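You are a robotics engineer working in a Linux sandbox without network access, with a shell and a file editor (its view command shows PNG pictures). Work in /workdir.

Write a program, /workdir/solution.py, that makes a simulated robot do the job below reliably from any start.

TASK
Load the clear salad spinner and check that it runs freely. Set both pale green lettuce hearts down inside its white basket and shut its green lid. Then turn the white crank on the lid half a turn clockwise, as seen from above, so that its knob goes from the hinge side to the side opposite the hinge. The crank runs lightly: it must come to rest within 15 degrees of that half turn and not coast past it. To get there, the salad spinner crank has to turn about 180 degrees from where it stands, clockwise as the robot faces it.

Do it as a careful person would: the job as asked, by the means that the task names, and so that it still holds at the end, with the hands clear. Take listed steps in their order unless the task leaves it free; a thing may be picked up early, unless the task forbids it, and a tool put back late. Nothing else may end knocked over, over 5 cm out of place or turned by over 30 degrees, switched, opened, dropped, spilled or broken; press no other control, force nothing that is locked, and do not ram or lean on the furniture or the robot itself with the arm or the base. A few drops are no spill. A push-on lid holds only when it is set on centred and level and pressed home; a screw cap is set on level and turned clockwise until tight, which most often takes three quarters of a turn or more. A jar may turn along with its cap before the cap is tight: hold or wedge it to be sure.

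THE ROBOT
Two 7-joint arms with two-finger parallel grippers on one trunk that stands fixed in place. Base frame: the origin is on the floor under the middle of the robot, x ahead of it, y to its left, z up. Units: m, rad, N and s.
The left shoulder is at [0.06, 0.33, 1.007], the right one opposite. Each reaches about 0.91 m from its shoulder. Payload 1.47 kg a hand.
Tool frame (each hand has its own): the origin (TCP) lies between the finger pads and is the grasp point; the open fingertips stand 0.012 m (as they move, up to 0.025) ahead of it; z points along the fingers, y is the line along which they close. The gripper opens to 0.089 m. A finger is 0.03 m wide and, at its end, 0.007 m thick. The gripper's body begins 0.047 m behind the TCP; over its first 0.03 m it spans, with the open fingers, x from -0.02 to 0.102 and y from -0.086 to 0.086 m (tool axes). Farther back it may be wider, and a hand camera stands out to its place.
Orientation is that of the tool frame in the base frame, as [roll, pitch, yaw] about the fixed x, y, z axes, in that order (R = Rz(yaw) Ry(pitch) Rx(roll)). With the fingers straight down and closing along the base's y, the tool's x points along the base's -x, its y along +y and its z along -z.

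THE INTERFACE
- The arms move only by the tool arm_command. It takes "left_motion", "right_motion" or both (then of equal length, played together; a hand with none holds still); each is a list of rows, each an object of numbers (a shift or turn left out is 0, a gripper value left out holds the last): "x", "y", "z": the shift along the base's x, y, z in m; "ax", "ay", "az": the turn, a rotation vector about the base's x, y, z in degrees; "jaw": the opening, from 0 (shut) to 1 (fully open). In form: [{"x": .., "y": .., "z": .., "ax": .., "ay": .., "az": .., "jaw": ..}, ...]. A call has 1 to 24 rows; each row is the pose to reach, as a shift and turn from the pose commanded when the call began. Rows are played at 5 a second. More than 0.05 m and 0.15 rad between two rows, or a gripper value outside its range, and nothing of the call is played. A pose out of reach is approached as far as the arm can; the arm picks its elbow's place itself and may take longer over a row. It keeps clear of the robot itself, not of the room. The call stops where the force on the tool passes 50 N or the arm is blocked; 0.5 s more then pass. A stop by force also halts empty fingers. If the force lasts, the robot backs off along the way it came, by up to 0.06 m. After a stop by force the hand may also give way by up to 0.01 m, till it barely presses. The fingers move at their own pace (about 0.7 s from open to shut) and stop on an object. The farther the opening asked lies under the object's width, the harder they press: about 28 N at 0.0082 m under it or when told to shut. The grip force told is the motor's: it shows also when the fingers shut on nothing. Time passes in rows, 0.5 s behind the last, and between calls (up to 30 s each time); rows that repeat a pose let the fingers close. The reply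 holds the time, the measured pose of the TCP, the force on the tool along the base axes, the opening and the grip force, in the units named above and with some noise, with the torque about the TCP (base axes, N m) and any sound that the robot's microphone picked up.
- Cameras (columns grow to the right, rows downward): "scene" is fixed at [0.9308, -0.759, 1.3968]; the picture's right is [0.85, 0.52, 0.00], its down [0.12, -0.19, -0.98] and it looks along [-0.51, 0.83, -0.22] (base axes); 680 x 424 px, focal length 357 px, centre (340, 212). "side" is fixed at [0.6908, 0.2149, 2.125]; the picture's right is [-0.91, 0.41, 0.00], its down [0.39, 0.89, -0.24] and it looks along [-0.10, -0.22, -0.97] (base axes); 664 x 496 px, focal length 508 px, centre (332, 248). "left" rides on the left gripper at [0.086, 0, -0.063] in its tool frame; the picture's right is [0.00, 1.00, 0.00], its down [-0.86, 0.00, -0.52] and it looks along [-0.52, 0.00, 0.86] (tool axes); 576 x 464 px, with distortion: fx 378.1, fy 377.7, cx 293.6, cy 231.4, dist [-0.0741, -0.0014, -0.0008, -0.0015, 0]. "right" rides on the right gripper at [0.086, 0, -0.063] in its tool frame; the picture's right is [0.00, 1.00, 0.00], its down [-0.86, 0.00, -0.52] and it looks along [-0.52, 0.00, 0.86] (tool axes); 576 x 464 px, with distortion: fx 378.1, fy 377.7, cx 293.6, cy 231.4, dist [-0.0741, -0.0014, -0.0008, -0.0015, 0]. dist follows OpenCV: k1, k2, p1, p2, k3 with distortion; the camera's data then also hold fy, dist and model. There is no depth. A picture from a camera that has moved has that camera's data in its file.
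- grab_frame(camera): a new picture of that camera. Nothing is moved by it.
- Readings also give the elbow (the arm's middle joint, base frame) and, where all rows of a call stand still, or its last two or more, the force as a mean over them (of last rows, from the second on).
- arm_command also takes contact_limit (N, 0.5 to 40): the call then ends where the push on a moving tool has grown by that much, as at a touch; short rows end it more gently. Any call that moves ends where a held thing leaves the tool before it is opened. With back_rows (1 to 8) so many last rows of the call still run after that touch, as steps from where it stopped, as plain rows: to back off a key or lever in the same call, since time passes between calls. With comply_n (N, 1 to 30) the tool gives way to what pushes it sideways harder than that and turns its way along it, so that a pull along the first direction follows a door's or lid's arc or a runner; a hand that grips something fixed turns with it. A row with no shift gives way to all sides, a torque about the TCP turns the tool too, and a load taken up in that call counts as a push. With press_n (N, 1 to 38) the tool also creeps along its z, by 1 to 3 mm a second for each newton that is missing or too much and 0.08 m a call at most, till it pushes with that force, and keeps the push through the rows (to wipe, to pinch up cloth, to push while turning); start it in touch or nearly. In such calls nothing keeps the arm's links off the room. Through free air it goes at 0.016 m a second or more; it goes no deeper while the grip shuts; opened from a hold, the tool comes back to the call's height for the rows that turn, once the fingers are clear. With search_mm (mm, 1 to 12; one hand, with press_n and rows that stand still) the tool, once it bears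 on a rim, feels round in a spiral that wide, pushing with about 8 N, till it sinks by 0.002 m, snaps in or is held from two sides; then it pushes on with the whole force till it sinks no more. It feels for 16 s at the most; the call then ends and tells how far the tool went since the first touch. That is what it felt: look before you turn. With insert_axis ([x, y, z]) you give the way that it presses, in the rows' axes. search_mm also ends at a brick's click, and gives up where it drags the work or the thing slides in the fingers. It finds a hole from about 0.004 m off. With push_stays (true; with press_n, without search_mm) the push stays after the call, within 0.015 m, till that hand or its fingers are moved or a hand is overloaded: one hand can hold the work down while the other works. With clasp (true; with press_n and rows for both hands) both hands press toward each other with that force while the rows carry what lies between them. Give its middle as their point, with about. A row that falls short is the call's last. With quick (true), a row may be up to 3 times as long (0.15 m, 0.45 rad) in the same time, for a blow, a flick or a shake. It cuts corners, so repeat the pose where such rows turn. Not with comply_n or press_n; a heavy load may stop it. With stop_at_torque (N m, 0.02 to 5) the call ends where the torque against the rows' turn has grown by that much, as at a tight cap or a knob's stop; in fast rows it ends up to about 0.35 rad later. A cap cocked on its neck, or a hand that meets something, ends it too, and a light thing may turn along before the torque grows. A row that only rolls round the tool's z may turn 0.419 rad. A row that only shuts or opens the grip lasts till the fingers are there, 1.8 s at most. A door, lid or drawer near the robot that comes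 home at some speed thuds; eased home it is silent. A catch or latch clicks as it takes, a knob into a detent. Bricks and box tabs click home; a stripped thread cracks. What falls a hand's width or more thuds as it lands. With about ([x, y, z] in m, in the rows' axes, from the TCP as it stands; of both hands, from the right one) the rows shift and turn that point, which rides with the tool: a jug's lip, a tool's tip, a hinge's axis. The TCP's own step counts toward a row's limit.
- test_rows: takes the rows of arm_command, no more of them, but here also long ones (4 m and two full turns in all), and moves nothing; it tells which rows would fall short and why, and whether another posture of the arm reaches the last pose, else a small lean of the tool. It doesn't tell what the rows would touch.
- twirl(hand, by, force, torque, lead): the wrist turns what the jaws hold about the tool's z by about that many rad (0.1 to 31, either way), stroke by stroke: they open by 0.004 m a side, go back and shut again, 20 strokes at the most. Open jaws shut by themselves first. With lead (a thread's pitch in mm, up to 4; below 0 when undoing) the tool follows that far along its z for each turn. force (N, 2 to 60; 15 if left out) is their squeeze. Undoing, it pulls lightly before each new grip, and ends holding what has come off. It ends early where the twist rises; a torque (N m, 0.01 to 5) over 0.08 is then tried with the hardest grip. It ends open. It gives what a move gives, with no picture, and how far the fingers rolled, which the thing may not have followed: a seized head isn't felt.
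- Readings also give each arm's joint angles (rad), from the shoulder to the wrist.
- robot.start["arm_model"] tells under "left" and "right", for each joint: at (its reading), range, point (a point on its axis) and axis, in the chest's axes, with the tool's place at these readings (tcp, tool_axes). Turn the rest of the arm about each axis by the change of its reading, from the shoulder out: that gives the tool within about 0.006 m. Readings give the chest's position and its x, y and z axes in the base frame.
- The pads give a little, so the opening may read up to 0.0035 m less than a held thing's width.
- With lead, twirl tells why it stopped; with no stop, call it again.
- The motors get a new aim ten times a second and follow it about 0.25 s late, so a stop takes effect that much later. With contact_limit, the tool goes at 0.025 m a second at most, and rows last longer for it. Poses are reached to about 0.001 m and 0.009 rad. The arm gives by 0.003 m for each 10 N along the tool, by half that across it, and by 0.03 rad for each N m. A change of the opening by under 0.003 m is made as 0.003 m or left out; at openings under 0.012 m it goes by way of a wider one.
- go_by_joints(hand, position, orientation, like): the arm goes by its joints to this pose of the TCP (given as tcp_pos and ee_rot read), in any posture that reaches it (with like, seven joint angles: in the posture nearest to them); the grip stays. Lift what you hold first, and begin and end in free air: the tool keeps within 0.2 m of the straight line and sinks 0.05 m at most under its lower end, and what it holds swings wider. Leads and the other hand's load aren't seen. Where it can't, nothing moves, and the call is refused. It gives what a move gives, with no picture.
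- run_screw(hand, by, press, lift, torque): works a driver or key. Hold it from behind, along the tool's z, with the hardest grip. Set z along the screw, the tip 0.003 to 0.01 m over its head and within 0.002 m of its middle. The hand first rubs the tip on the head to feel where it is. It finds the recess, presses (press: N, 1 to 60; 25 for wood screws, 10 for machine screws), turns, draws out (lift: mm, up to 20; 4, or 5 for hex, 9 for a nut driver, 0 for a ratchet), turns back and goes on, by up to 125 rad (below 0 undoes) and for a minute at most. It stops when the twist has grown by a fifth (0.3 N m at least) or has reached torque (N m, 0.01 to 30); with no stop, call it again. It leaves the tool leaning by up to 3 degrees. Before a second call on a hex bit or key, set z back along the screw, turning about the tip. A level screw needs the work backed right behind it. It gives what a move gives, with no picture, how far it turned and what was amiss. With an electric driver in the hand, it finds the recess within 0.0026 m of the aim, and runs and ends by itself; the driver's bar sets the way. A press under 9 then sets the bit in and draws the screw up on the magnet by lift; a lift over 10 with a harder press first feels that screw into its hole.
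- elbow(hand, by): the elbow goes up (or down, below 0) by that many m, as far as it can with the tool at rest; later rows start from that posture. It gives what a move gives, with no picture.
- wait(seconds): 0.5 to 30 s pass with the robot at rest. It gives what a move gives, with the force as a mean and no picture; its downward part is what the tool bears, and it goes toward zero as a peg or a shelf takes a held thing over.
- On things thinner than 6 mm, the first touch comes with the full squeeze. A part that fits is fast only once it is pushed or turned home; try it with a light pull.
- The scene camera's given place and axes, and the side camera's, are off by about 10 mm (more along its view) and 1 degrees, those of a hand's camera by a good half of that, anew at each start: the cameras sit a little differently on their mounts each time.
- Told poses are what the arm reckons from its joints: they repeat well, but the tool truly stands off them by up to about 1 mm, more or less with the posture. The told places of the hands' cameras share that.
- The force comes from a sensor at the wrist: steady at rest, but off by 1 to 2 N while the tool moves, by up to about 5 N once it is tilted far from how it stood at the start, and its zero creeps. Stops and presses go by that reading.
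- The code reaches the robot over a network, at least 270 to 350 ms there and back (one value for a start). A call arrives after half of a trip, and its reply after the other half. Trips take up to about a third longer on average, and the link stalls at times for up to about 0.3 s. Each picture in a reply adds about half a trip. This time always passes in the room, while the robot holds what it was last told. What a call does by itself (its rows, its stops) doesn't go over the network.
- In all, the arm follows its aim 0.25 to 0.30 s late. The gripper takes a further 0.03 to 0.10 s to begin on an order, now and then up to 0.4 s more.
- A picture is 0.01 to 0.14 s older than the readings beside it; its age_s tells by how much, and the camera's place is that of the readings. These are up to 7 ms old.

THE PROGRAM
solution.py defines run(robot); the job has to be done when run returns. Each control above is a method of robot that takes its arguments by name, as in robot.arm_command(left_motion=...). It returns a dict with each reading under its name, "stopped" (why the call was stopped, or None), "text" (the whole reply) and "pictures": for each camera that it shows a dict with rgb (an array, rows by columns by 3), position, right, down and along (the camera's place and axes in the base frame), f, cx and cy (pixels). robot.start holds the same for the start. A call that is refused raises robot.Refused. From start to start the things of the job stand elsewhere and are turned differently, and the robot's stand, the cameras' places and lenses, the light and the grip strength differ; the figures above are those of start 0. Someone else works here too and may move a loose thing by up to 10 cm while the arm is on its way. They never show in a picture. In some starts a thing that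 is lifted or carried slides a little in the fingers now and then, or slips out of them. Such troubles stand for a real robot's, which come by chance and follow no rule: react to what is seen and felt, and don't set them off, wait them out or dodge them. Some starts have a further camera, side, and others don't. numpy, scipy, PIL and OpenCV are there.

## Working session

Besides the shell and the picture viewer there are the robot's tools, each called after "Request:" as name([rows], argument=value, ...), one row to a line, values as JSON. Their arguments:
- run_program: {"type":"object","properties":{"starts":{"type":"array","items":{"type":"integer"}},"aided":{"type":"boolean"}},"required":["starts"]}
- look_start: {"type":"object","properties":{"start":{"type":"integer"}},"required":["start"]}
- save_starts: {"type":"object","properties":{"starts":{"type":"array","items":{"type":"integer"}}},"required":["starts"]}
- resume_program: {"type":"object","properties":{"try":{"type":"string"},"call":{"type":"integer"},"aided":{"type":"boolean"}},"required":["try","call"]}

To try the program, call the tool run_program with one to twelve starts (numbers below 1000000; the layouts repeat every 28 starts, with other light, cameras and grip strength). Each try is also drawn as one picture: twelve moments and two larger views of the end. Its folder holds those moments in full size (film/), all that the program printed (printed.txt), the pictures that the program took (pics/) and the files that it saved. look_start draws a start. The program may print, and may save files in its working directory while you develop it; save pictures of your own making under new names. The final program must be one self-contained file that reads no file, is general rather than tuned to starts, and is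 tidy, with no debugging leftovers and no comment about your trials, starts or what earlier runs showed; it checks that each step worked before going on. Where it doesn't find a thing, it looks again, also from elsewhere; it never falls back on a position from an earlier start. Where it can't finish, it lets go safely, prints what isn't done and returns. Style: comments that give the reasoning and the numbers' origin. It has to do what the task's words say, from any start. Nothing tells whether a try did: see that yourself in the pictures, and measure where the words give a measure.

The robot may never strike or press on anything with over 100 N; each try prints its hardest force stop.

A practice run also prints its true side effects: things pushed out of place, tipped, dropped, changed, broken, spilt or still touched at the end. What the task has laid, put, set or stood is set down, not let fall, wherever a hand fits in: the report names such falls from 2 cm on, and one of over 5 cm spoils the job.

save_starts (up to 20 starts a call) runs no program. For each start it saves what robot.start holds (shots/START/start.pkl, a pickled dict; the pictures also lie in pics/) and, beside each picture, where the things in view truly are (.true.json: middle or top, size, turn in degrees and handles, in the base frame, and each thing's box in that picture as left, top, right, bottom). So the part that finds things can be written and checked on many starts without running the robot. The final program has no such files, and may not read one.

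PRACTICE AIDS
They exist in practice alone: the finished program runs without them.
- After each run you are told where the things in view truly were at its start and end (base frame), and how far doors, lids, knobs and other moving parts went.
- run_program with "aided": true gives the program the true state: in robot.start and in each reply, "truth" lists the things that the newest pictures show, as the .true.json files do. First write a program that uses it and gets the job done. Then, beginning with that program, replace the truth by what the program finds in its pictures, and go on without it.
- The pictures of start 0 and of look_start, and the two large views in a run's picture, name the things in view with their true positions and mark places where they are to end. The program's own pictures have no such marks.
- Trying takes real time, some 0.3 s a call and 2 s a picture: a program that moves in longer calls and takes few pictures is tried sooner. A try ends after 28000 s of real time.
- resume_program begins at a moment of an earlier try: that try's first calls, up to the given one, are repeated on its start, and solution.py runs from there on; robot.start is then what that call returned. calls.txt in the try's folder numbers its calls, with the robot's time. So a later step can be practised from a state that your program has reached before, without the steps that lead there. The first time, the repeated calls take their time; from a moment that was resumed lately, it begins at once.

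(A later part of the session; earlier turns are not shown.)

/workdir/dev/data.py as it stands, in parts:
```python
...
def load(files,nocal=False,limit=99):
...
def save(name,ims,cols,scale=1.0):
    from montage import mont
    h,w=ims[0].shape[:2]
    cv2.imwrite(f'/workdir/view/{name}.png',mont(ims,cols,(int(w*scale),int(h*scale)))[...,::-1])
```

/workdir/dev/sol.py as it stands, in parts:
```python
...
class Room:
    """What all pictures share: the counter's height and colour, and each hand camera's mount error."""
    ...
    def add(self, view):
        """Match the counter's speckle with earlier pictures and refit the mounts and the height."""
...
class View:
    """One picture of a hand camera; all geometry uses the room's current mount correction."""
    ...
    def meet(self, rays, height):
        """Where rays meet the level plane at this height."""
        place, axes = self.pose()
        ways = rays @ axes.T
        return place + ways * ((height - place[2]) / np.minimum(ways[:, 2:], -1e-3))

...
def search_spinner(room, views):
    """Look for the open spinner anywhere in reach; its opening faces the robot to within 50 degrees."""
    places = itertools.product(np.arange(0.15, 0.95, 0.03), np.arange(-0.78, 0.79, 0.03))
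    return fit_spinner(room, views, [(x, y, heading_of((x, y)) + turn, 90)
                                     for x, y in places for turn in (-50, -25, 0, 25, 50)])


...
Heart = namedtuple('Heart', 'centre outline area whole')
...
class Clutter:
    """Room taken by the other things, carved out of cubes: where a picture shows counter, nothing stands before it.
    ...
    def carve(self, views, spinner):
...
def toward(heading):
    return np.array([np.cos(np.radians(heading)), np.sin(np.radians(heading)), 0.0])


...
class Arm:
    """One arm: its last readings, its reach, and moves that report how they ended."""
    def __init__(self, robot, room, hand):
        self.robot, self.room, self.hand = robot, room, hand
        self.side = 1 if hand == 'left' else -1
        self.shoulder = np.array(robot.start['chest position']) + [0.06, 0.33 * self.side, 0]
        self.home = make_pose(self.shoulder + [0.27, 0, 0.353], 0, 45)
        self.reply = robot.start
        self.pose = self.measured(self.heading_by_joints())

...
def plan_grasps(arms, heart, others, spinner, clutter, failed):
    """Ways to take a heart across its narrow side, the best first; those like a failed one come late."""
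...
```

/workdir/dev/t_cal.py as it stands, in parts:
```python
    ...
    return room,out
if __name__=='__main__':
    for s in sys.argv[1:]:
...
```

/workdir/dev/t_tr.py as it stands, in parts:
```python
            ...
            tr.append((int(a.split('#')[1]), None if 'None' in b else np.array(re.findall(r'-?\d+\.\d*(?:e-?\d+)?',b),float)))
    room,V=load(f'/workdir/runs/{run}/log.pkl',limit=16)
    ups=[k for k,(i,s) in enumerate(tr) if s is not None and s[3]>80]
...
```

Request:
run_program(starts=[2016,2045,2074,2103,2133,2162,2191,2221,2262,2291,2321,2351])

```text
start 2016: the program ran to its end; ended at 339 s after 187 calls; force stops 0; side effects: none; picture: runs/038_start2016/film.png
truly, at the start (base frame, m): lettuce heart middle [0.534, 0.386, 0.932], turned -85.0 degrees; salad spinner basket inside top [0.65, -0.05, 0.926], turned -90.0 degrees; lettuce heart middle [0.631, -0.226, 0.93], turned 162.0 degrees; salad spinner lid middle [0.782, -0.05, 1.172], turned to 90.0 degrees (shut 0.0, open 100.0); salad spinner crank middle [0.808, -0.05, 1.137], turned to -90.0 degrees (shut 0.0, open 360.0)
truly, at the end (base frame, m): lettuce heart middle [0.666, -0.085, 0.948], turned -124.0 degrees; salad spinner basket inside top [0.65, -0.05, 0.926], turned -84.0 degrees; lettuce heart middle [0.622, -0.184, 0.929], turned 173.0 degrees; salad spinner lid middle [0.783, -0.05, 1.172], turned to 90.0 degrees (shut 0.0, open 100.0); salad spinner crank middle [0.808, -0.05, 1.137], turned to -90.0 degrees (shut 0.0, open 360.0)
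truly, parts that move: salad spinner lid turns from 0 (shut) to 100 (open) degrees: 90 at the start, 90 to 90 on the way, 90 at the end; salad spinner crank turns from 0 (shut) to 360 (open) degrees: -90 at the start, -90 to -90 on the way, -90 at the end; salad spinner basket turns from 0 (shut) to 360 (open) degrees: -0 at the start, -5.6 to -0 on the way, -5.6 at the end; peninsula top drawer slides from 0 (shut) to 408 (open) mm: 0 at the start, 0 to 0 on the way, 0 at the end; dumpling press lever turns from 0 (shut) to 105 (open) degrees: 105 at the start, 105 to 105 on the way, 105 at the end; coffee mill crank turns from 0 (shut) to 360 (open) degrees: 0 at the start, 0 to 0 on the way, 0 at the end; coffee mill drawer slides from 0 (shut) to 75 (open) mm: 0 at the start, 0 to 0 on the way, 0 at the end; nutcracker lever turns from 0 (shut) to 105 (open) degrees: 105 at the start, 105 to 105 on the way, 105 at the end
Trying again: what the right hand held slipped out of its fingers
Trying again: no grasp reaches the heart
Trying again: no grasp reaches the heart
Stopped: no grasp reaches the heart.
Not done: set both lettuce hearts down in the basket; shut the lid; turn the crank.

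start 2045: the program ran to its end; ended at 277 s after 139 calls; force stops 0; side effects: none; picture: runs/038_start2045/film.png
truly, at the start (base frame, m): lettuce heart middle [0.628, 0.28, 0.932], turned -138.0 degrees; salad spinner basket inside top [0.65, -0.05, 0.926], turned -90.0 degrees; lettuce heart middle [0.631, -0.443, 0.93], turned -150.0 degrees; salad spinner lid middle [0.782, -0.05, 1.172], turned to 90.0 degrees (shut 0.0, open 100.0); salad spinner crank middle [0.808, -0.05, 1.137], turned to -90.0 degrees (shut 0.0, open 360.0)
truly, at the end (base frame, m): lettuce heart middle [0.644, -0.014, 0.948], turned -121.0 degrees; salad spinner basket inside top [0.65, -0.05, 0.926], turned -63.0 degrees; lettuce heart middle [0.656, -0.087, 0.946], turned -89.0 degrees; salad spinner lid middle [0.646, -0.05, 1.044], turned to -0.0 degrees (shut 0.0, open 100.0); salad spinner crank middle [0.619, -0.05, 1.07], turned to 90.6 degrees (shut 0.0, open 360.0)
truly, parts that move: salad spinner lid turns from 0 (shut) to 100 (open) degrees: 90 at the start, -0 to 90 on the way, -0 at the end; salad spinner crank turns from 0 (shut) to 360 (open) degrees: -90 at the start, -90 to 90.6 on the way, 90.6 at the end; salad spinner basket turns from 0 (shut) to 360 (open) degrees: -0 at the start, -0 to 692.7 on the way, 692.7 at the end; dumpling press lever turns from 0 (shut) to 105 (open) degrees: 105 at the start, 105 to 105 on the way, 105 at the end; peninsula top drawer slides from 0 (shut) to 408 (open) mm: 0 at the start, 0 to 0 on the way, 0 at the end; peninsula third drawer slides from 0 (shut) to 408 (open) mm: 0 at the start, 0 to 0 on the way, 0 at the end; coffee mill crank turns from 0 (shut) to 360 (open) degrees: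 0 at the start, 0 to 0 on the way, 0 at the end; coffee mill drawer slides from 0 (shut) to 75 (open) mm: 0 at the start, 0 to 0 on the way, 0 at the end
Done: both hearts are in the basket, the lid is shut and the crank has made half a turn.

start 2074: the program ran to its end; ended at 278 s after 139 calls; force stops 0; side effects: none; picture: runs/038_start2074/film.png
truly, at the start (base frame, m): lettuce heart middle [0.579, 0.345, 0.932], turned -90.0 degrees; salad spinner basket inside top [0.65, 0.05, 0.926], turned -90.0 degrees; lettuce heart middle [0.657, -0.306, 0.93], turned 2.0 degrees; salad spinner lid middle [0.782, 0.05, 1.172], turned to 90.0 degrees (shut 0.0, open 100.0); salad spinner crank middle [0.808, 0.05, 1.137], turned to -90.0 degrees (shut 0.0, open 360.0)
truly, at the end (base frame, m): lettuce heart middle [0.636, 0.028, 0.948], turned -52.0 degrees; salad spinner basket inside top [0.65, 0.05, 0.926], turned -59.0 degrees; lettuce heart middle [0.675, 0.082, 0.946], turned 84.0 degrees; salad spinner lid middle [0.646, 0.05, 1.044], turned to -0.0 degrees (shut 0.0, open 100.0); salad spinner crank middle [0.618, 0.051, 1.07], turned to 90.1 degrees (shut 0.0, open 360.0)
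truly, parts that move: salad spinner lid turns from 0 (shut) to 100 (open) degrees: 90 at the start, -0 to 90 on the way, -0 at the end; salad spinner crank turns from 0 (shut) to 360 (open) degrees: -90 at the start, -90 to 90.1 on the way, 90.1 at the end; salad spinner basket turns from 0 (shut) to 360 (open) degrees: -0 at the start, -0 to 689 on the way, 689 at the end; peninsula top drawer slides from 0 (shut) to 408 (open) mm: 0 at the start, 0 to 0 on the way, 0 at the end; dumpling press lever turns from 0 (shut) to 105 (open) degrees: 105 at the start, 105 to 105 on the way, 105 at the end; peninsula third drawer slides from 0 (shut) to 408 (open) mm: 0 at the start, 0 to 0 on the way, 0 at the end; coffee mill crank turns from 0 (shut) to 360 (open) degrees: 0 at the start, 0 to 0 on the way, 0 at the end; coffee mill drawer slides from 0 (shut) to 75 (open) mm: 0 at the start, 0 to 0 on the way, 0 at the end
Done: both hearts are in the basket, the lid is shut and the crank has made half a turn.

start 2103: the program ran to its end; ended at 277 s after 138 calls; force stops 0; side effects: none; picture: runs/038_start2103/film.png
truly, at the start (base frame, m): lettuce heart middle [0.376, 0.557, 0.932], turned 26.0 degrees; salad spinner basket inside top [0.495, 0.424, 0.926], turned -45.0 degrees; lettuce heart middle [0.684, 0.123, 0.93], turned 27.0 degrees; salad spinner lid middle [0.589, 0.518, 1.172], turned to 90.0 degrees (shut 0.0, open 100.0); salad spinner crank middle [0.607, 0.536, 1.137], turned to -90.0 degrees (shut 0.0, open 360.0); dumpling press lever middle [0.453, 0.906, 1.023], turned to 105.0 degrees (shut 0.0, open 105.0); dumpling press middle [0.38, 0.833, 0.935], turned -45.0 degrees; filled dumpling wrapper middle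 [0.477, 0.689, 0.931], turned -45.0 degrees; blue-sprig dumpling plate middle [0.502, 0.714, 0.919], turned 41.0 degrees
truly, at the end (base frame, m): lettuce heart middle [0.528, 0.419, 0.948], turned 38.0 degrees; salad spinner basket inside top [0.495, 0.425, 0.926], turned -17.0 degrees; lettuce heart middle [0.467, 0.412, 0.946], turned 73.0 degrees; salad spinner lid middle [0.492, 0.422, 1.044], turned to -0.0 degrees (shut 0.0, open 100.0); salad spinner crank middle [0.472, 0.403, 1.07], turned to 91.2 degrees (shut 0.0, open 360.0); salad spinner basket middle [0.495, 0.425, 0.958], turned to 691.8 degrees (shut 0.0, open 360.0); salad spinner middle [0.499, 0.429, 0.975], turned -45.0 degrees
truly, parts that move: salad spinner lid turns from 0 (shut) to 100 (open) degrees: 90 at the start, -0 to 90 on the way, -0 at the end; salad spinner crank turns from 0 (shut) to 360 (open) degrees: -90 at the start, -90 to 91.2 on the way, 91.2 at the end; dumpling press lever turns from 0 (shut) to 105 (open) degrees: 105 at the start, 105 to 105 on the way, 105 at the end; salad spinner basket turns from 0 (shut) to 360 (open) degrees: -0 at the start, -0.4 to 691.8 on the way, 691.8 at the end; coffee mill crank turns from 0 (shut) to 360 (open) degrees: 0 at the start, 0 to 0 on the way, 0 at the end; coffee mill drawer slides from 0 (shut) to 75 (open) mm: 0 at the start, 0 to 0 on the way, 0 at the end; peninsula top drawer slides from 0 (shut) to 408 (open) mm: 0 at the start, 0 to 0 on the way, 0 at the end; peninsula third drawer slides from 0 (shut) to 408 (open) mm: 0 at the start, 0 to 0 on the way, 0 at the end
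Done: both hearts are in the basket, the lid is shut and the crank has made half a turn.

start 2133: the program ran to its end; ended at 280 s after 138 calls; force stops 0; side effects: none; picture: runs/038_start2133/film.png
truly, at the start (base frame, m): lettuce heart middle [0.517, 0.352, 0.932], turned -144.0 degrees; salad spinner basket inside top [0.65, 0.05, 0.926], turned -90.0 degrees; lettuce heart middle [0.583, -0.331, 0.93], turned -40.0 degrees; salad spinner lid middle [0.782, 0.05, 1.172], turned to 90.0 degrees (shut 0.0, open 100.0); salad spinner crank middle [0.808, 0.05, 1.137], turned to -90.0 degrees (shut 0.0, open 360.0)
truly, at the end (base frame, m): lettuce heart middle [0.616, 0.066, 0.948], turned -141.0 degrees; salad spinner basket inside top [0.65, 0.05, 0.926], turned -62.0 degrees; lettuce heart middle [0.685, 0.037, 0.946], turned -8.0 degrees; salad spinner lid middle [0.646, 0.05, 1.044], turned to -0.0 degrees (shut 0.0, open 100.0); salad spinner crank middle [0.619, 0.051, 1.07], turned to 91.0 degrees (shut 0.0, open 360.0)
truly, parts that move: salad spinner lid turns from 0 (shut) to 100 (open) degrees: 90 at the start, -0 to 90 on the way, -0 at the end; salad spinner crank turns from 0 (shut) to 360 (open) degrees: -90 at the start, -90 to 91 on the way, 91 at the end; salad spinner basket turns from 0 (shut) to 360 (open) degrees: -0 at the start, -0.1 to 691.5 on the way, 691.5 at the end; peninsula top drawer slides from 0 (shut) to 408 (open) mm: 0 at the start, 0 to 0 on the way, 0 at the end; peninsula third drawer slides from 0 (shut) to 408 (open) mm: 0 at the start, 0 to 0 on the way, 0 at the end; coffee mill crank turns from 0 (shut) to 360 (open) degrees: 0 at the start, 0 to 0 on the way, 0 at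 the end; coffee mill drawer slides from 0 (shut) to 75 (open) mm: 0 at the start, 0 to 0 on the way, 0 at the end; nutcracker lever turns from 0 (shut) to 105 (open) degrees: 105 at the start, 105 to 105 on the way, 105 at the end
Done: both hearts are in the basket, the lid is shut and the crank has made half a turn.

start 2162: the program ran to its end; ended at 403 s after 201 calls; force stops 0; side effects: none; picture: runs/038_start2162/film.png
truly, at the start (base frame, m): lettuce heart middle [0.691, 0.28, 0.932], turned -46.0 degrees; salad spinner basket inside top [0.65, 0.0, 0.926], turned -90.0 degrees; lettuce heart middle [0.547, -0.395, 0.93], turned 172.0 degrees; salad spinner lid middle [0.782, 0.0, 1.172], turned to 90.0 degrees (shut 0.0, open 100.0); salad spinner crank middle [0.808, 0.0, 1.137], turned to -90.0 degrees (shut 0.0, open 360.0)
truly, at the end (base frame, m): lettuce heart middle [0.624, -0.011, 0.948], turned 0.0 degrees; salad spinner basket inside top [0.65, 0.0, 0.926], turned -58.0 degrees; lettuce heart middle [0.685, 0.019, 0.946], turned -175.0 degrees; salad spinner lid middle [0.646, 0.0, 1.044], turned to -0.0 degrees (shut 0.0, open 100.0); salad spinner crank middle [0.618, 0.0, 1.07], turned to 89.0 degrees (shut 0.0, open 360.0)
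truly, parts that move: salad spinner lid turns from 0 (shut) to 100 (open) degrees: 90 at the start, -0 to 90 on the way, -0 at the end; salad spinner crank turns from 0 (shut) to 360 (open) degrees: -90 at the start, -90 to 89 on the way, 89 at the end; salad spinner basket turns from 0 (shut) to 360 (open) degrees: -0 at the start, -0 to 687.9 on the way, 687.9 at the end; dumpling press lever turns from 0 (shut) to 105 (open) degrees: 105 at the start, 105 to 105 on the way, 105 at the end; peninsula top drawer slides from 0 (shut) to 408 (open) mm: 0 at the start, 0 to 0 on the way, 0 at the end; coffee mill drawer slides from 0 (shut) to 75 (open) mm: 0 at the start, 0 to 0 on the way, 0 at the end; peninsula third drawer slides from 0 (shut) to 408 (open) mm: 0 at the start, 0 to 0 on the way, 0 at the end; coffee mill crank turns from 0 (shut) to 360 (open) degrees: 0 at the start, 0 to 0 on the way, 0 at the end
Trying again: the heart met something above the floor of the basket
Done: both hearts are in the basket, the lid is shut and the crank has made half a turn.

start 2191: the program ran to its end; ended at 291 s after 141 calls; force stops 0; side effects: none; picture: runs/038_start2191/film.png
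truly, at the start (base frame, m): lettuce heart middle [0.694, 0.339, 0.932], turned -10.0 degrees; salad spinner basket inside top [0.65, -0.1, 0.926], turned -90.0 degrees; lettuce heart middle [0.558, -0.368, 0.93], turned 138.0 degrees; salad spinner lid middle [0.782, -0.1, 1.172], turned to 90.0 degrees (shut 0.0, open 100.0); salad spinner crank middle [0.808, -0.1, 1.137], turned to -90.0 degrees (shut 0.0, open 360.0)
truly, at the end (base frame, m): lettuce heart middle [0.69, -0.079, 0.948], turned 21.0 degrees; salad spinner basket inside top [0.65, -0.1, 0.926], turned -55.0 degrees; lettuce heart middle [0.615, -0.106, 0.946], turned 162.0 degrees; salad spinner lid middle [0.646, -0.1, 1.044], turned to -0.0 degrees (shut 0.0, open 100.0); salad spinner crank middle [0.619, -0.1, 1.07], turned to 90.2 degrees (shut 0.0, open 360.0)
truly, parts that move: salad spinner lid turns from 0 (shut) to 100 (open) degrees: 90 at the start, -0 to 90 on the way, -0 at the end; salad spinner crank turns from 0 (shut) to 360 (open) degrees: -90 at the start, -90 to 90.2 on the way, 90.2 at the end; salad spinner basket turns from 0 (shut) to 360 (open) degrees: -0 at the start, -0 to 685.1 on the way, 685.1 at the end; coffee mill crank turns from 0 (shut) to 360 (open) degrees: 0 at the start, 0 to 0 on the way, 0 at the end; coffee mill drawer slides from 0 (shut) to 75 (open) mm: 0 at the start, 0 to 0 on the way, 0 at the end; peninsula top drawer slides from 0 (shut) to 408 (open) mm: 0 at the start, 0 to 0 on the way, 0 at the end; peninsula third drawer slides from 0 (shut) to 408 (open) mm: 0 at the start, 0 to 0 on the way, 0 at the end; dumpling press lever turns from 0 (shut) to 105 (open) degrees: 105 at the start, 105 to 105 on the way, 105 at the end
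Done: both hearts are in the basket, the lid is shut and the crank has made half a turn.

start 2221: the program ran to its end; ended at 297 s after 147 calls; force stops 0; side effects: none; picture: runs/038_start2221/film.png
truly, at the start (base frame, m): lettuce heart middle [0.661, 0.248, 0.932], turned 12.0 degrees; salad spinner basket inside top [0.65, 0.0, 0.926], turned -90.0 degrees; lettuce heart middle [0.578, -0.458, 0.93], turned 141.0 degrees; salad spinner lid middle [0.782, 0.0, 1.172], turned to 90.0 degrees (shut 0.0, open 100.0); salad spinner crank middle [0.808, 0.0, 1.137], turned to -90.0 degrees (shut 0.0, open 360.0)
truly, at the end (base frame, m): lettuce heart middle [0.65, -0.025, 0.948], turned 71.0 degrees; salad spinner basket inside top [0.649, -0.001, 0.926], turned -54.0 degrees; lettuce heart middle [0.614, 0.025, 0.946], turned -167.0 degrees; salad spinner lid middle [0.645, -0.001, 1.044], turned to -0.0 degrees (shut 0.0, open 100.0); salad spinner crank middle [0.618, -0.002, 1.07], turned to 88.3 degrees (shut 0.0, open 360.0)
truly, parts that move: salad spinner lid turns from 0 (shut) to 100 (open) degrees: 90 at the start, -0 to 90 on the way, -0 at the end; salad spinner crank turns from 0 (shut) to 360 (open) degrees: -90 at the start, -90 to 88.3 on the way, 88.3 at the end; salad spinner basket turns from 0 (shut) to 360 (open) degrees: -0 at the start, -0 to 684 on the way, 684 at the end; peninsula top drawer slides from 0 (shut) to 408 (open) mm: 0 at the start, 0 to 0 on the way, 0 at the end; dumpling press lever turns from 0 (shut) to 105 (open) degrees: 105 at the start, 105 to 105 on the way, 105 at the end; coffee mill drawer slides from 0 (shut) to 75 (open) mm: 0 at the start, 0 to 0 on the way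, 0 at the end; peninsula third drawer slides from 0 (shut) to 408 (open) mm: 0 at the start, 0 to 0 on the way, 0 at the end; coffee mill crank turns from 0 (shut) to 360 (open) degrees: 0 at the start, 0 to 0 on the way, 0 at the end
Done: both hearts are in the basket, the lid is shut and the crank has made half a turn.

start 2262: the program ran to its end; ended at 266 s after 137 calls; force stops 0; side effects: none; picture: runs/038_start2262/film.png
truly, at the start (base frame, m): lettuce heart middle [0.674, 0.338, 0.932], turned -13.0 degrees; salad spinner basket inside top [0.65, 0.0, 0.926], turned -90.0 degrees; lettuce heart middle [0.552, -0.484, 0.93], turned -88.0 degrees; salad spinner lid middle [0.782, 0.0, 1.172], turned to 90.0 degrees (shut 0.0, open 100.0); salad spinner crank middle [0.808, 0.0, 1.137], turned to -90.0 degrees (shut 0.0, open 360.0)
truly, at the end (base frame, m): lettuce heart middle [0.68, -0.029, 0.948], turned -15.0 degrees; salad spinner basket inside top [0.65, 0.0, 0.926], turned -62.0 degrees; lettuce heart middle [0.635, 0.031, 0.946], turned -14.0 degrees; salad spinner lid middle [0.646, 0.0, 1.044], turned to -0.0 degrees (shut 0.0, open 100.0); salad spinner crank middle [0.618, 0.0, 1.07], turned to 90.2 degrees (shut 0.0, open 360.0)
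truly, parts that move: salad spinner lid turns from 0 (shut) to 100 (open) degrees: 90 at the start, -0 to 90 on the way, -0 at the end; salad spinner crank turns from 0 (shut) to 360 (open) degrees: -90 at the start, -90 to 90.2 on the way, 90.2 at the end; salad spinner basket turns from 0 (shut) to 360 (open) degrees: -0 at the start, -0.2 to 692.1 on the way, 692.1 at the end; coffee mill crank turns from 0 (shut) to 360 (open) degrees: 0 at the start, 0 to 0 on the way, 0 at the end; coffee mill drawer slides from 0 (shut) to 75 (open) mm: 0 at the start, 0 to 0 on the way, 0 at the end; peninsula top drawer slides from 0 (shut) to 408 (open) mm: 0 at the start, 0 to 0 on the way, 0 at the end; peninsula third drawer slides from 0 (shut) to 408 (open) mm: 0 at the start, 0 to 0 on the way, 0 at the end; dumpling press lever turns from 0 (shut) to 105 (open) degrees: 105 at the start, 105 to 105 on the way, 105 at the end
Done: both hearts are in the basket, the lid is shut and the crank has made half a turn.

start 2291: the program ran to its end; ended at 275 s after 135 calls; force stops 0; side effects: none; picture: runs/038_start2291/film.png
truly, at the start (base frame, m): lettuce heart middle [0.626, 0.318, 0.932], turned 123.0 degrees; salad spinner basket inside top [0.65, -0.05, 0.926], turned -90.0 degrees; lettuce heart middle [0.698, -0.397, 0.93], turned 66.0 degrees; salad spinner lid middle [0.782, -0.05, 1.172], turned to 90.0 degrees (shut 0.0, open 100.0); salad spinner crank middle [0.808, -0.05, 1.137], turned to -90.0 degrees (shut 0.0, open 360.0)
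truly, at the end (base frame, m): lettuce heart middle [0.643, -0.016, 0.948], turned 155.0 degrees; salad spinner basket inside top [0.65, -0.051, 0.926], turned -52.0 degrees; lettuce heart middle [0.641, -0.085, 0.946], turned 100.0 degrees; salad spinner lid middle [0.646, -0.051, 1.044], turned to -0.0 degrees (shut 0.0, open 100.0); salad spinner crank middle [0.619, -0.051, 1.07], turned to 88.9 degrees (shut 0.0, open 360.0)
truly, parts that move: salad spinner lid turns from 0 (shut) to 100 (open) degrees: 90 at the start, -0 to 90 on the way, -0 at the end; salad spinner crank turns from 0 (shut) to 360 (open) degrees: -90 at the start, -90 to 88.9 on the way, 88.9 at the end; salad spinner basket turns from 0 (shut) to 360 (open) degrees: -0 at the start, -0 to 681.3 on the way, 681.3 at the end; dumpling press lever turns from 0 (shut) to 105 (open) degrees: 105 at the start, 105 to 105 on the way, 105 at the end; peninsula top drawer slides from 0 (shut) to 408 (open) mm: 0 at the start, 0 to 0 on the way, 0 at the end; peninsula third drawer slides from 0 (shut) to 408 (open) mm: 0 at the start, 0 to 0 on the way, 0 at the end; coffee mill crank turns from 0 (shut) to 360 (open) degrees: 0 at the start, 0 to 0 on the way, 0 at the end; coffee mill drawer slides from 0 (shut) to 75 (open) mm: 0 at the start, 0 to 0 on the way, 0 at the end
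Done: both hearts are in the basket, the lid is shut and the crank has made half a turn.

start 2321: the program ran to its end; ended at 311 s after 155 calls; force stops 0; side effects: none; picture: runs/038_start2321/film.png
truly, at the start (base frame, m): lettuce heart middle [0.675, 0.39, 0.932], turned 64.0 degrees; salad spinner basket inside top [0.65, -0.05, 0.926], turned -90.0 degrees; lettuce heart middle [0.824, -0.272, 0.93], turned 9.0 degrees; salad spinner lid middle [0.782, -0.05, 1.172], turned to 90.0 degrees (shut 0.0, open 100.0); salad spinner crank middle [0.808, -0.05, 1.137], turned to -90.0 degrees (shut 0.0, open 360.0)
truly, at the end (base frame, m): lettuce heart middle [0.655, -0.072, 0.948], turned 69.0 degrees; salad spinner basket inside top [0.65, -0.051, 0.926], turned -45.0 degrees; lettuce heart middle [0.625, -0.022, 0.946], turned 83.0 degrees; salad spinner lid middle [0.646, -0.05, 1.044], turned to -0.0 degrees (shut 0.0, open 100.0); salad spinner crank middle [0.619, -0.051, 1.07], turned to 88.4 degrees (shut 0.0, open 360.0)
truly, parts that move: salad spinner lid turns from 0 (shut) to 100 (open) degrees: 90 at the start, -0 to 90 on the way, -0 at the end; salad spinner crank turns from 0 (shut) to 360 (open) degrees: -90 at the start, -90 to 88.4 on the way, 88.4 at the end; salad spinner basket turns from 0 (shut) to 360 (open) degrees: -0 at the start, -0.8 to 674.6 on the way, 674.6 at the end; dumpling press lever turns from 0 (shut) to 105 (open) degrees: 105 at the start, 105 to 105 on the way, 105 at the end; peninsula top drawer slides from 0 (shut) to 408 (open) mm: 0 at the start, 0 to 0 on the way, 0 at the end; peninsula third drawer slides from 0 (shut) to 408 (open) mm: 0 at the start, 0 to 0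 on the way, 0 at the end; coffee mill crank turns from 0 (shut) to 360 (open) degrees: 0 at the start, 0 to 0 on the way, 0 at the end; coffee mill drawer slides from 0 (shut) to 75 (open) mm: 0 at the start, 0 to 0 on the way, 0 at the end
Done: both hearts are in the basket, the lid is shut and the crank has made half a turn.

start 2351: the program ran to its end; ended at 280 s after 139 calls; force stops 0; side effects: none; picture: runs/038_start2351/film.png
truly, at the start (base frame, m): lettuce heart middle [0.666, 0.419, 0.932], turned 61.0 degrees; salad spinner basket inside top [0.7, 0.0, 0.926], turned -90.0 degrees; lettuce heart middle [0.596, -0.466, 0.93], turned 153.0 degrees; salad spinner lid middle [0.832, 0.0, 1.172], turned to 90.0 degrees (shut 0.0, open 100.0); salad spinner crank middle [0.858, 0.0, 1.137], turned to -90.0 degrees (shut 0.0, open 360.0)
truly, at the end (base frame, m): lettuce heart middle [0.706, 0.046, 0.95], turned 67.0 degrees; salad spinner basket inside top [0.698, 0.001, 0.926], turned -67.0 degrees; lettuce heart middle [0.724, -0.014, 0.946], turned -175.0 degrees; salad spinner lid middle [0.694, 0.002, 1.044], turned to -0.0 degrees (shut 0.0, open 100.0); salad spinner crank middle [0.666, 0.003, 1.07], turned to 90.9 degrees (shut 0.0, open 360.0)
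truly, parts that move: salad spinner lid turns from 0 (shut) to 100 (open) degrees: 90 at the start, -0 to 90 on the way, -0 at the end; salad spinner crank turns from 0 (shut) to 360 (open) degrees: -90 at the start, -90 to 90.9 on the way, 90.9 at the end; salad spinner basket turns from 0 (shut) to 360 (open) degrees: -0 at the start, -0 to 695.8 on the way, 695.8 at the end; coffee mill crank turns from 0 (shut) to 360 (open) degrees: 0 at the start, 0 to 0 on the way, 0 at the end; coffee mill drawer slides from 0 (shut) to 75 (open) mm: 0 at the start, 0 to 0 on the way, 0 at the end; peninsula top drawer slides from 0 (shut) to 408 (open) mm: 0 at the start, 0 to 0 on the way, 0 at the end; dumpling press lever turns from 0 (shut) to 105 (open) degrees: 105 at the start, 105 to 105 on the way, 105 at the end
Done: both hearts are in the basket, the lid is shut and the crank has made half a turn.
```

```bash
cd /workdir; ls runs/038_start2016/pics/*.png | sed 's/.*\///' | tr '\n' ' '; echo; cat runs/038_start2016/calls.txt | awk '{print $1,$2,$4,$5,$6}' | sed -n 28,75p | tr '\n' ';'; echo; ls runs/038_start2162/pics/*.png | sed 's/.*\///' | tr '\n' ' '; head -c 600 runs/038_start2016/calls.txt
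```

```text
000_left.png 000_right.png 000_scene.png 000_side.png 008_left.png 011_left.png 013_left.png 017_right.png 020_right.png 022_right.png 027_left.png 031_left.png 038_left.png 040_left.png 061_left.png 068_right.png 071_right.png 079_right.png 081_right.png 107_right.png 110_right.png 116_left.png 120_left.png 123_left.png 129_right.png 133_right.png 136_right.png 142_right.png 148_right.png 151_right.png 157_left.png 160_left.png 163_left.png 169_right.png 172_right.png 175_right.png 181_right.png 187_right.png 190_right.png 196_left.png 199_left.png 202_left.png 208_right.png 211_right.png 214_right.png 220_right.png 
28 64.5 arm_command  ;29 64.9 grab_frame  ;30 69.2 arm_command  ;31 69.5 grab_frame  ;32 71.3 arm_command  ;33 73.0 arm_command  ;34 74.6 arm_command  ;35 76.2 arm_command  ;36 77.5 arm_command  ;37 78.9 wait  ;38 80.5 arm_command  ;39 81.0 test_rows  ;40 85.5 arm_command  ;41 91.5 arm_command  ;42 94.0 arm_command  ;43 95.2 arm_command  ;44 98.1 arm_command  ;45 98.7 test_rows  ;46 102.3 arm_command  ;47 102.7 grab_frame  ;48 103.6 test_rows  ;49 107.1 arm_command  ;50 107.6 test_rows  ;51 110.3 arm_command  ;52 110.6 grab_frame  ;53 111.7 test_rows  ;54 114.4 arm_command  ;55 114.8 grab_frame  ;56 116.9 test_rows  ;57 118.1 test_rows  ;58 118.6 test_rows  ;59 122.1 arm_command  ;60 125.5 arm_command  ;61 125.9 grab_frame  ;62 130.0 arm_command  ;63 130.4 grab_frame  ;64 132.2 arm_command  ;65 133.3 arm_command  ;66 134.4 arm_command  ;67 135.5 arm_command  ;68 136.6 arm_command  ;69 137.7 arm_command  ;70 138.8 arm_command  ;71 140.4 arm_command  ;72 141.8 wait  ;73 143.4 arm_command  ;74 144.7 arm_command  ;75 146.0 wait  ;
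000_left.png 000_right.png 000_scene.png 000_side.png 008_left.png 011_left.png 013_left.png 017_right.png 020_right.png 022_right.png 027_left.png 031_left.png 038_left.png 040_left.png 067_left.png 073_right.png 077_right.png 082_right.png 085_right.png 116_left.png 119_left.png 123_left.png 126_left.png 129_left.png 135_right.png 139_right.png 142_right.png 148_right.png 153_right.png 156_right.png 177_right.png 183_left.png 186_left.png 196_left.png 199_left.png 209_left.png 222_left.png 236_left.png 1 4.0 s arm_command
2 7.9 s arm_command
3 12.5 s arm_command
4 16.4 s arm_command
5 19.5 s arm_command
6 19.9 s grab_frame
7 23.8 s arm_command
8 24.1 s grab_frame
9 27.3 s arm_command
10 27.7 s grab_frame
11 31.2 s arm_command
12 34.3 s arm_command
13 34.7 s grab_frame
14 38.7 s arm_command
15 39.0 s grab_frame
16 42.4 s arm_command
17 42.7 s grab_frame
18 46.2 s arm_command
19 47.9 s test_rows
20 50.8 s arm_command
21 51.2 s grab_frame
22 52.3 s test_rows
23 55.7 s arm_command
24 56.0 s grab_frame
25 58.3 s test_rows
26 59.7 s test_rows
27 60.2 s test_rows
28 64.5 s arm_command
29 64.9 s gra
```

View /workdir/runs/038_start2016/film.png

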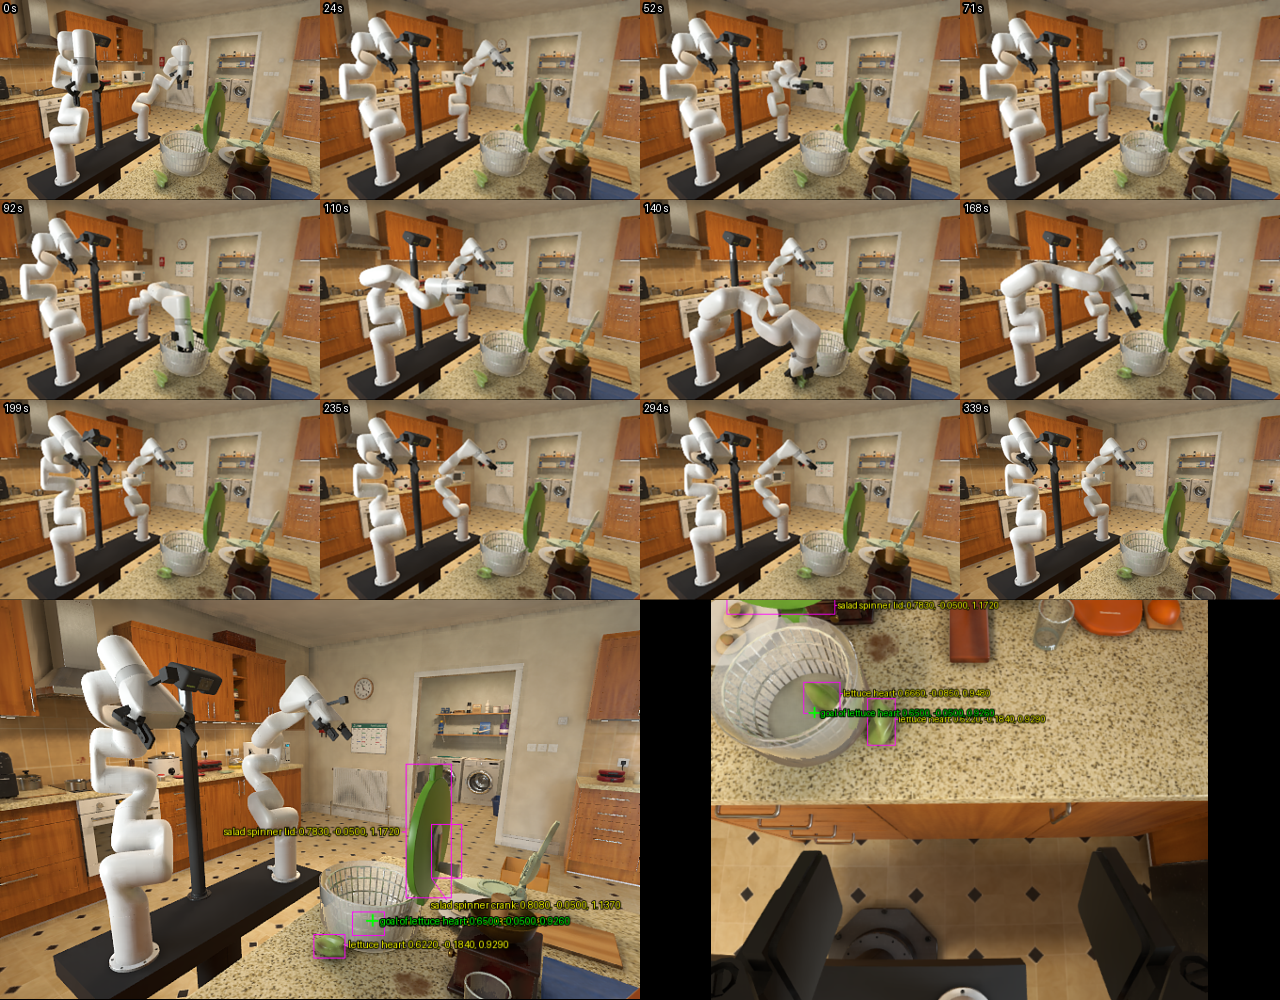

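```bash
cd /workdir/dev; cat data.py; cat wrap.py | head -70; cat devsolution.py; grep -n "note(" parts/*.py | cut -c1-140
```

```text
import sys,pickle,glob,os; sys.path.insert(0,'/workdir/dev')
import numpy as np, cv2, sol
np.set_printoptions(precision=3,suppress=True,linewidth=200)
SETS={s:f'/workdir/runs/008_start{s}/log.pkl' for s in (8,25,27,3,18)}
SETS.update({s:f'/workdir/runs/011_start{s}/log.pkl' for s in (1,2,4,7,10,13,16,19)})
def load(files,nocal=False,limit=99):
    if isinstance(files,str): files=[files]
    room=sol.Room(); out=[]
    cache=files[0]+f'.cal{len(files)}'
    have=os.path.exists(cache)
    if have: room.mount,room.counter,room.tints=pickle.load(open(cache,'rb'))
    for f in files:
        for e in pickle.load(open(f,'rb')):
            if e['cam'] not in sol.HANDS: continue
            v=sol.View(room,e['cam'],e['pic'],e['last'].get(e['cam']+'_width',0.089)); v.truth=e['truth']; v.last=e['last']; v.n=e.get('n'); out.append(v)
            if not have and len(out)<=limit: room.add(v)
    if not have: pickle.dump((room.mount,room.counter,room.tints),open(cache,'wb'))
    return room,out
def T(v,name): return [t for t in v.truth if t['name']==name]
def save(name,ims,cols,scale=1.0):
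    from montage import mont
    h,w=ims[0].shape[:2]
    cv2.imwrite(f'/workdir/view/{name}.png',mont(ims,cols,(int(w*scale),int(h*scale)))[...,::-1])
"""dev only: logs every call of the robot to files in the run's folder"""
import pickle, time, numpy as np
class Spy:
    def __init__(s,robot):
        s._r=robot; s.start=robot.start; s.Refused=robot.Refused; s.pics=[]; s.last=dict(robot.start); s.f=open('log.txt','w'); s.n=0; s._h='left'
        s.truth=robot.start.get('truth')
        for h in ('left','right'):
            if h in robot.start.get('pictures',{}): s.pics.append(dict(cam=h,pic=robot.start['pictures'][h],truth=s.truth,last={k:v for k,v in robot.start.items() if k not in('pictures','truth')},n=0))
    def note(s,*a):
        print('   #',*a,file=s.f,flush=True)
    def save(s): pickle.dump(s.pics,open('log.pkl','wb'))
    def __getattr__(s,name):
        fn=getattr(s._r,name)
        def call(**kw):
            s.n+=1
            try: r=fn(**kw)
            except Exception as e:
                print(s.n,name,'REFUSED',e,file=s.f,flush=True); raise
            if 'truth' in r: s.truth=r['truth']
            if name=='grab_frame':
                c=kw['camera']; s.pics.append(dict(cam=c,pic=r['pictures'][c],truth=r.get('truth'),last={k:v for k,v in s.last.items() if k not in('pictures','truth')},n=s.n))
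                print(s.n,'look',c,'#',len(s.pics)-1,file=s.f,flush=True)
            elif name=='test_rows': print(s.n,'test',r['text'][:300].replace('\n',' | '),file=s.f,flush=True)
            else:
                s.last.update(r)
                h='left' if 'left_motion' in kw or kw.get('hand')=='left' else ('right' if name!='wait' else getattr(s,'_h','left')); s._h=h
                opt={k:v for k,v in kw.items() if not k.endswith('_motion') and k not in('position','orientation','like')}
                rows=kw.get(h+'_motion',[])
                ex=[l for l in r['text'].split('\n') if not l.startswith(('time','left_','right_','chest','left joints','right joints','stops so far'))]
                print(s.n,name[:3],h[0].upper(),len(rows),opt or '','t',r['time'],'p',r[h+'_tcp_pos'],'F',r[h+'_ft_force'],'w',r[h+'_width'],r[h+'_gripper_force'],'e',round(r[h+'_elbow'][2],2),'q',np.round(r[h+'_joint angles'],1).tolist(),*[e[:110] for e in ex],file=s.f,flush=True)
            return r
        return call
import sys; sys.path.insert(0,'/workdir/dev')
import numpy as np
np.set_printoptions(precision=4,suppress=True,linewidth=250)
import sol, wrap as W
def run(robot):
    import signal
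    def late(*a): raise TimeoutError('dev watchdog')
    signal.signal(signal.SIGALRM,late); signal.alarm(2400); signal.signal(signal.SIGVTALRM,late); signal.setitimer(signal.ITIMER_VIRTUAL,400)
    r=W.Spy(robot); sol.note=r.note
    try: sol.run(r)
    finally: r.save()
parts/70_job.py:3:def note(*words):
parts/70_job.py:132:                note('survey', self.spinner.state, [h.centre for h in self.outside], self.room.counter)
parts/70_job.py:156:        note('track', found and found.state)
parts/70_job.py:163:        note('inside', [(p.centre, p.area) for p in self.inside])
parts/70_job.py:211:                        note('grasp', grasp.arm.hand, grasp.pose, grasp.hover, grasp.opening, grasp.pitch, grasp.side)
parts/70_job.py:212:                        note('shaft', shaft[0], shaft[-1])
parts/70_job.py:240:            note('heart', heart.centre, heart.area, heart.whole, moved)
parts/70_job.py:273:        note('draw', way, room(way), room(-way))
parts/70_job.py:284:        note('still', len(share) / len(spots), share.mean() if len(share) else None)
parts/70_job.py:328:            note('landed', arm.pose[2] - shaft[-1][2])
parts/70_job.py:410:        note('close', seen and seen.state)
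parts/70_job.py:416:        note('joint', self.spinner.state)
parts/70_job.py:463:            note('press', force, rise, arm.pose[2] - seated[2])
parts/70_job.py:466:            note('felt', rise)
parts/70_job.py:494:        note('knob', knob, self.turned)
parts/70_job.py:504:                    note('stroke', arm.hand, poses[0], poses[-1], opening)
```

```bash
cd /workdir/dev; cat > t_near.py <<'E'
from data import *
import time,itertools
class R:
    def __init__(s,v): s.start=dict(v.last); s.start.setdefault('chest position',[0,0,1.007])
def setup(run):
    f=f'/workdir/runs/{run}/log.pkl'; c=f+'.near'
    room,vs=load(f,nocal=True,limit=-1) if False else (sol.Room(),[])
    for e in pickle.load(open(f,'rb'))[:10]:
        v=sol.View(room,e['cam'],e['pic'],e['last'].get(e['cam']+'_width',0.089)); v.last=e['last']; vs.append(v); room.add(v)
    sp=sol.search_spinner(room,vs[2:8]); cl=sol.Clutter(room); cl.carve(vs[:8],sp)
    arms=[sol.Arm(R(vs[0]),room,h) for h in sol.HANDS]
    return room,vs,sp,cl,arms
def fake(sp,r,bearing,turn):
    c=sp.centre+r*sol.toward(bearing)+sol.HEART_RADIUS*sol.UP
    t=np.linspace(0,2*np.pi,80,endpoint=False)
    return sol.Heart(c,c+np.outer(0.042*np.cos(t),sol.toward(bearing+turn))+np.outer(0.024*np.sin(t),sol.toward(bearing+turn+90)),0.003,True)
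if __name__=='__main__':
    ims=[]
    for run in sys.argv[1:]:
        room,vs,sp,cl,arms=setup(run)
        pts=np.vstack([v.meet(r,room.counter) for v,_,r,_ in room.matches])
        im=np.full((1000,625,3),255,np.uint8); P=lambda p:(int((p[0]+0.1)*500),int((1-p[1])*500))
        f=cl.field[:,:,1]
        for i,j in zip(*np.nonzero(f<0)): cv2.circle(im,P(cl.cubes[i,j,0]),3,(200,200,200),-1)
        for p in pts: cv2.circle(im,P(p),3,(255,0,0),-1)
        cv2.circle(im,P(sp.centre),60,(0,160,0),2)
        for x in np.arange(0,1.2,0.1): cv2.putText(im,'%.1f'%x,(P((x,0))[0]-10,990),0,0.4,(0,0,0),1)
        ims.append(im)
        if run==sys.argv[1]:
            for b in (90,135,180,270,315):
                for turn in (90,60,30,0):
                    row=[]
                    for r in (0.128,0.14,0.15,0.16,0.17,0.185):
                        if r<0.103+np.hypot(0.042*np.cos(np.radians(turn)),0.024*np.sin(np.radians(turn))): row.append('   .'); continue
                        g=sol.plan_grasps(arms,fake(sp,r,b,turn),[],sp,cl,[]); row.append('%4d'%len(g))
                    print('bearing',b,'turn from radial',turn,*row,flush=True)
    save('speckle',ims,len(ims),0.8)
E
time python t_near.py 036_start0 036_start20 035_start3
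```

```text
bearing 90 turn from radial 90    0    0    6   22   37   51
bearing 90 turn from radial 60    .   15   36   40   56   60
bearing 90 turn from radial 30    .    .   57   58   59   62
bearing 90 turn from radial 0    .    .   50   53   57   60
bearing 135 turn from radial 90    0    0   16   37   60   64
bearing 135 turn from radial 60    .   22   54   64   72   72
bearing 135 turn from radial 30    .    .   67   68   68   68
bearing 135 turn from radial 0    .    .   68   68   68   68
bearing 180 turn from radial 90    0    0   22   52   77   80
bearing 180 turn from radial 60    .   18   46   56   72   72
bearing 180 turn from radial 30    .    .   64   66   67   72
bearing 180 turn from radial 0    .    .   72   72   74   76
bearing 270 turn from radial 90    0    0    4   13   20   23
bearing 270 turn from radial 60    .   10   20   27   32   32
bearing 270 turn from radial 30    .    .   40   40   40   40
bearing 270 turn from radial 0    .    .   40   40   40   40
bearing 315 turn from radial 90    0    0    2    4   11   27
bearing 315 turn from radial 60    .    0    0    0    0   20
bearing 315 turn from radial 30    .    .    0    2    8   16
bearing 315 turn from radial 0    .    .   14   12   18   19
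real	2m7.864s
user	2m8.638s
sys	0m1.391s
```

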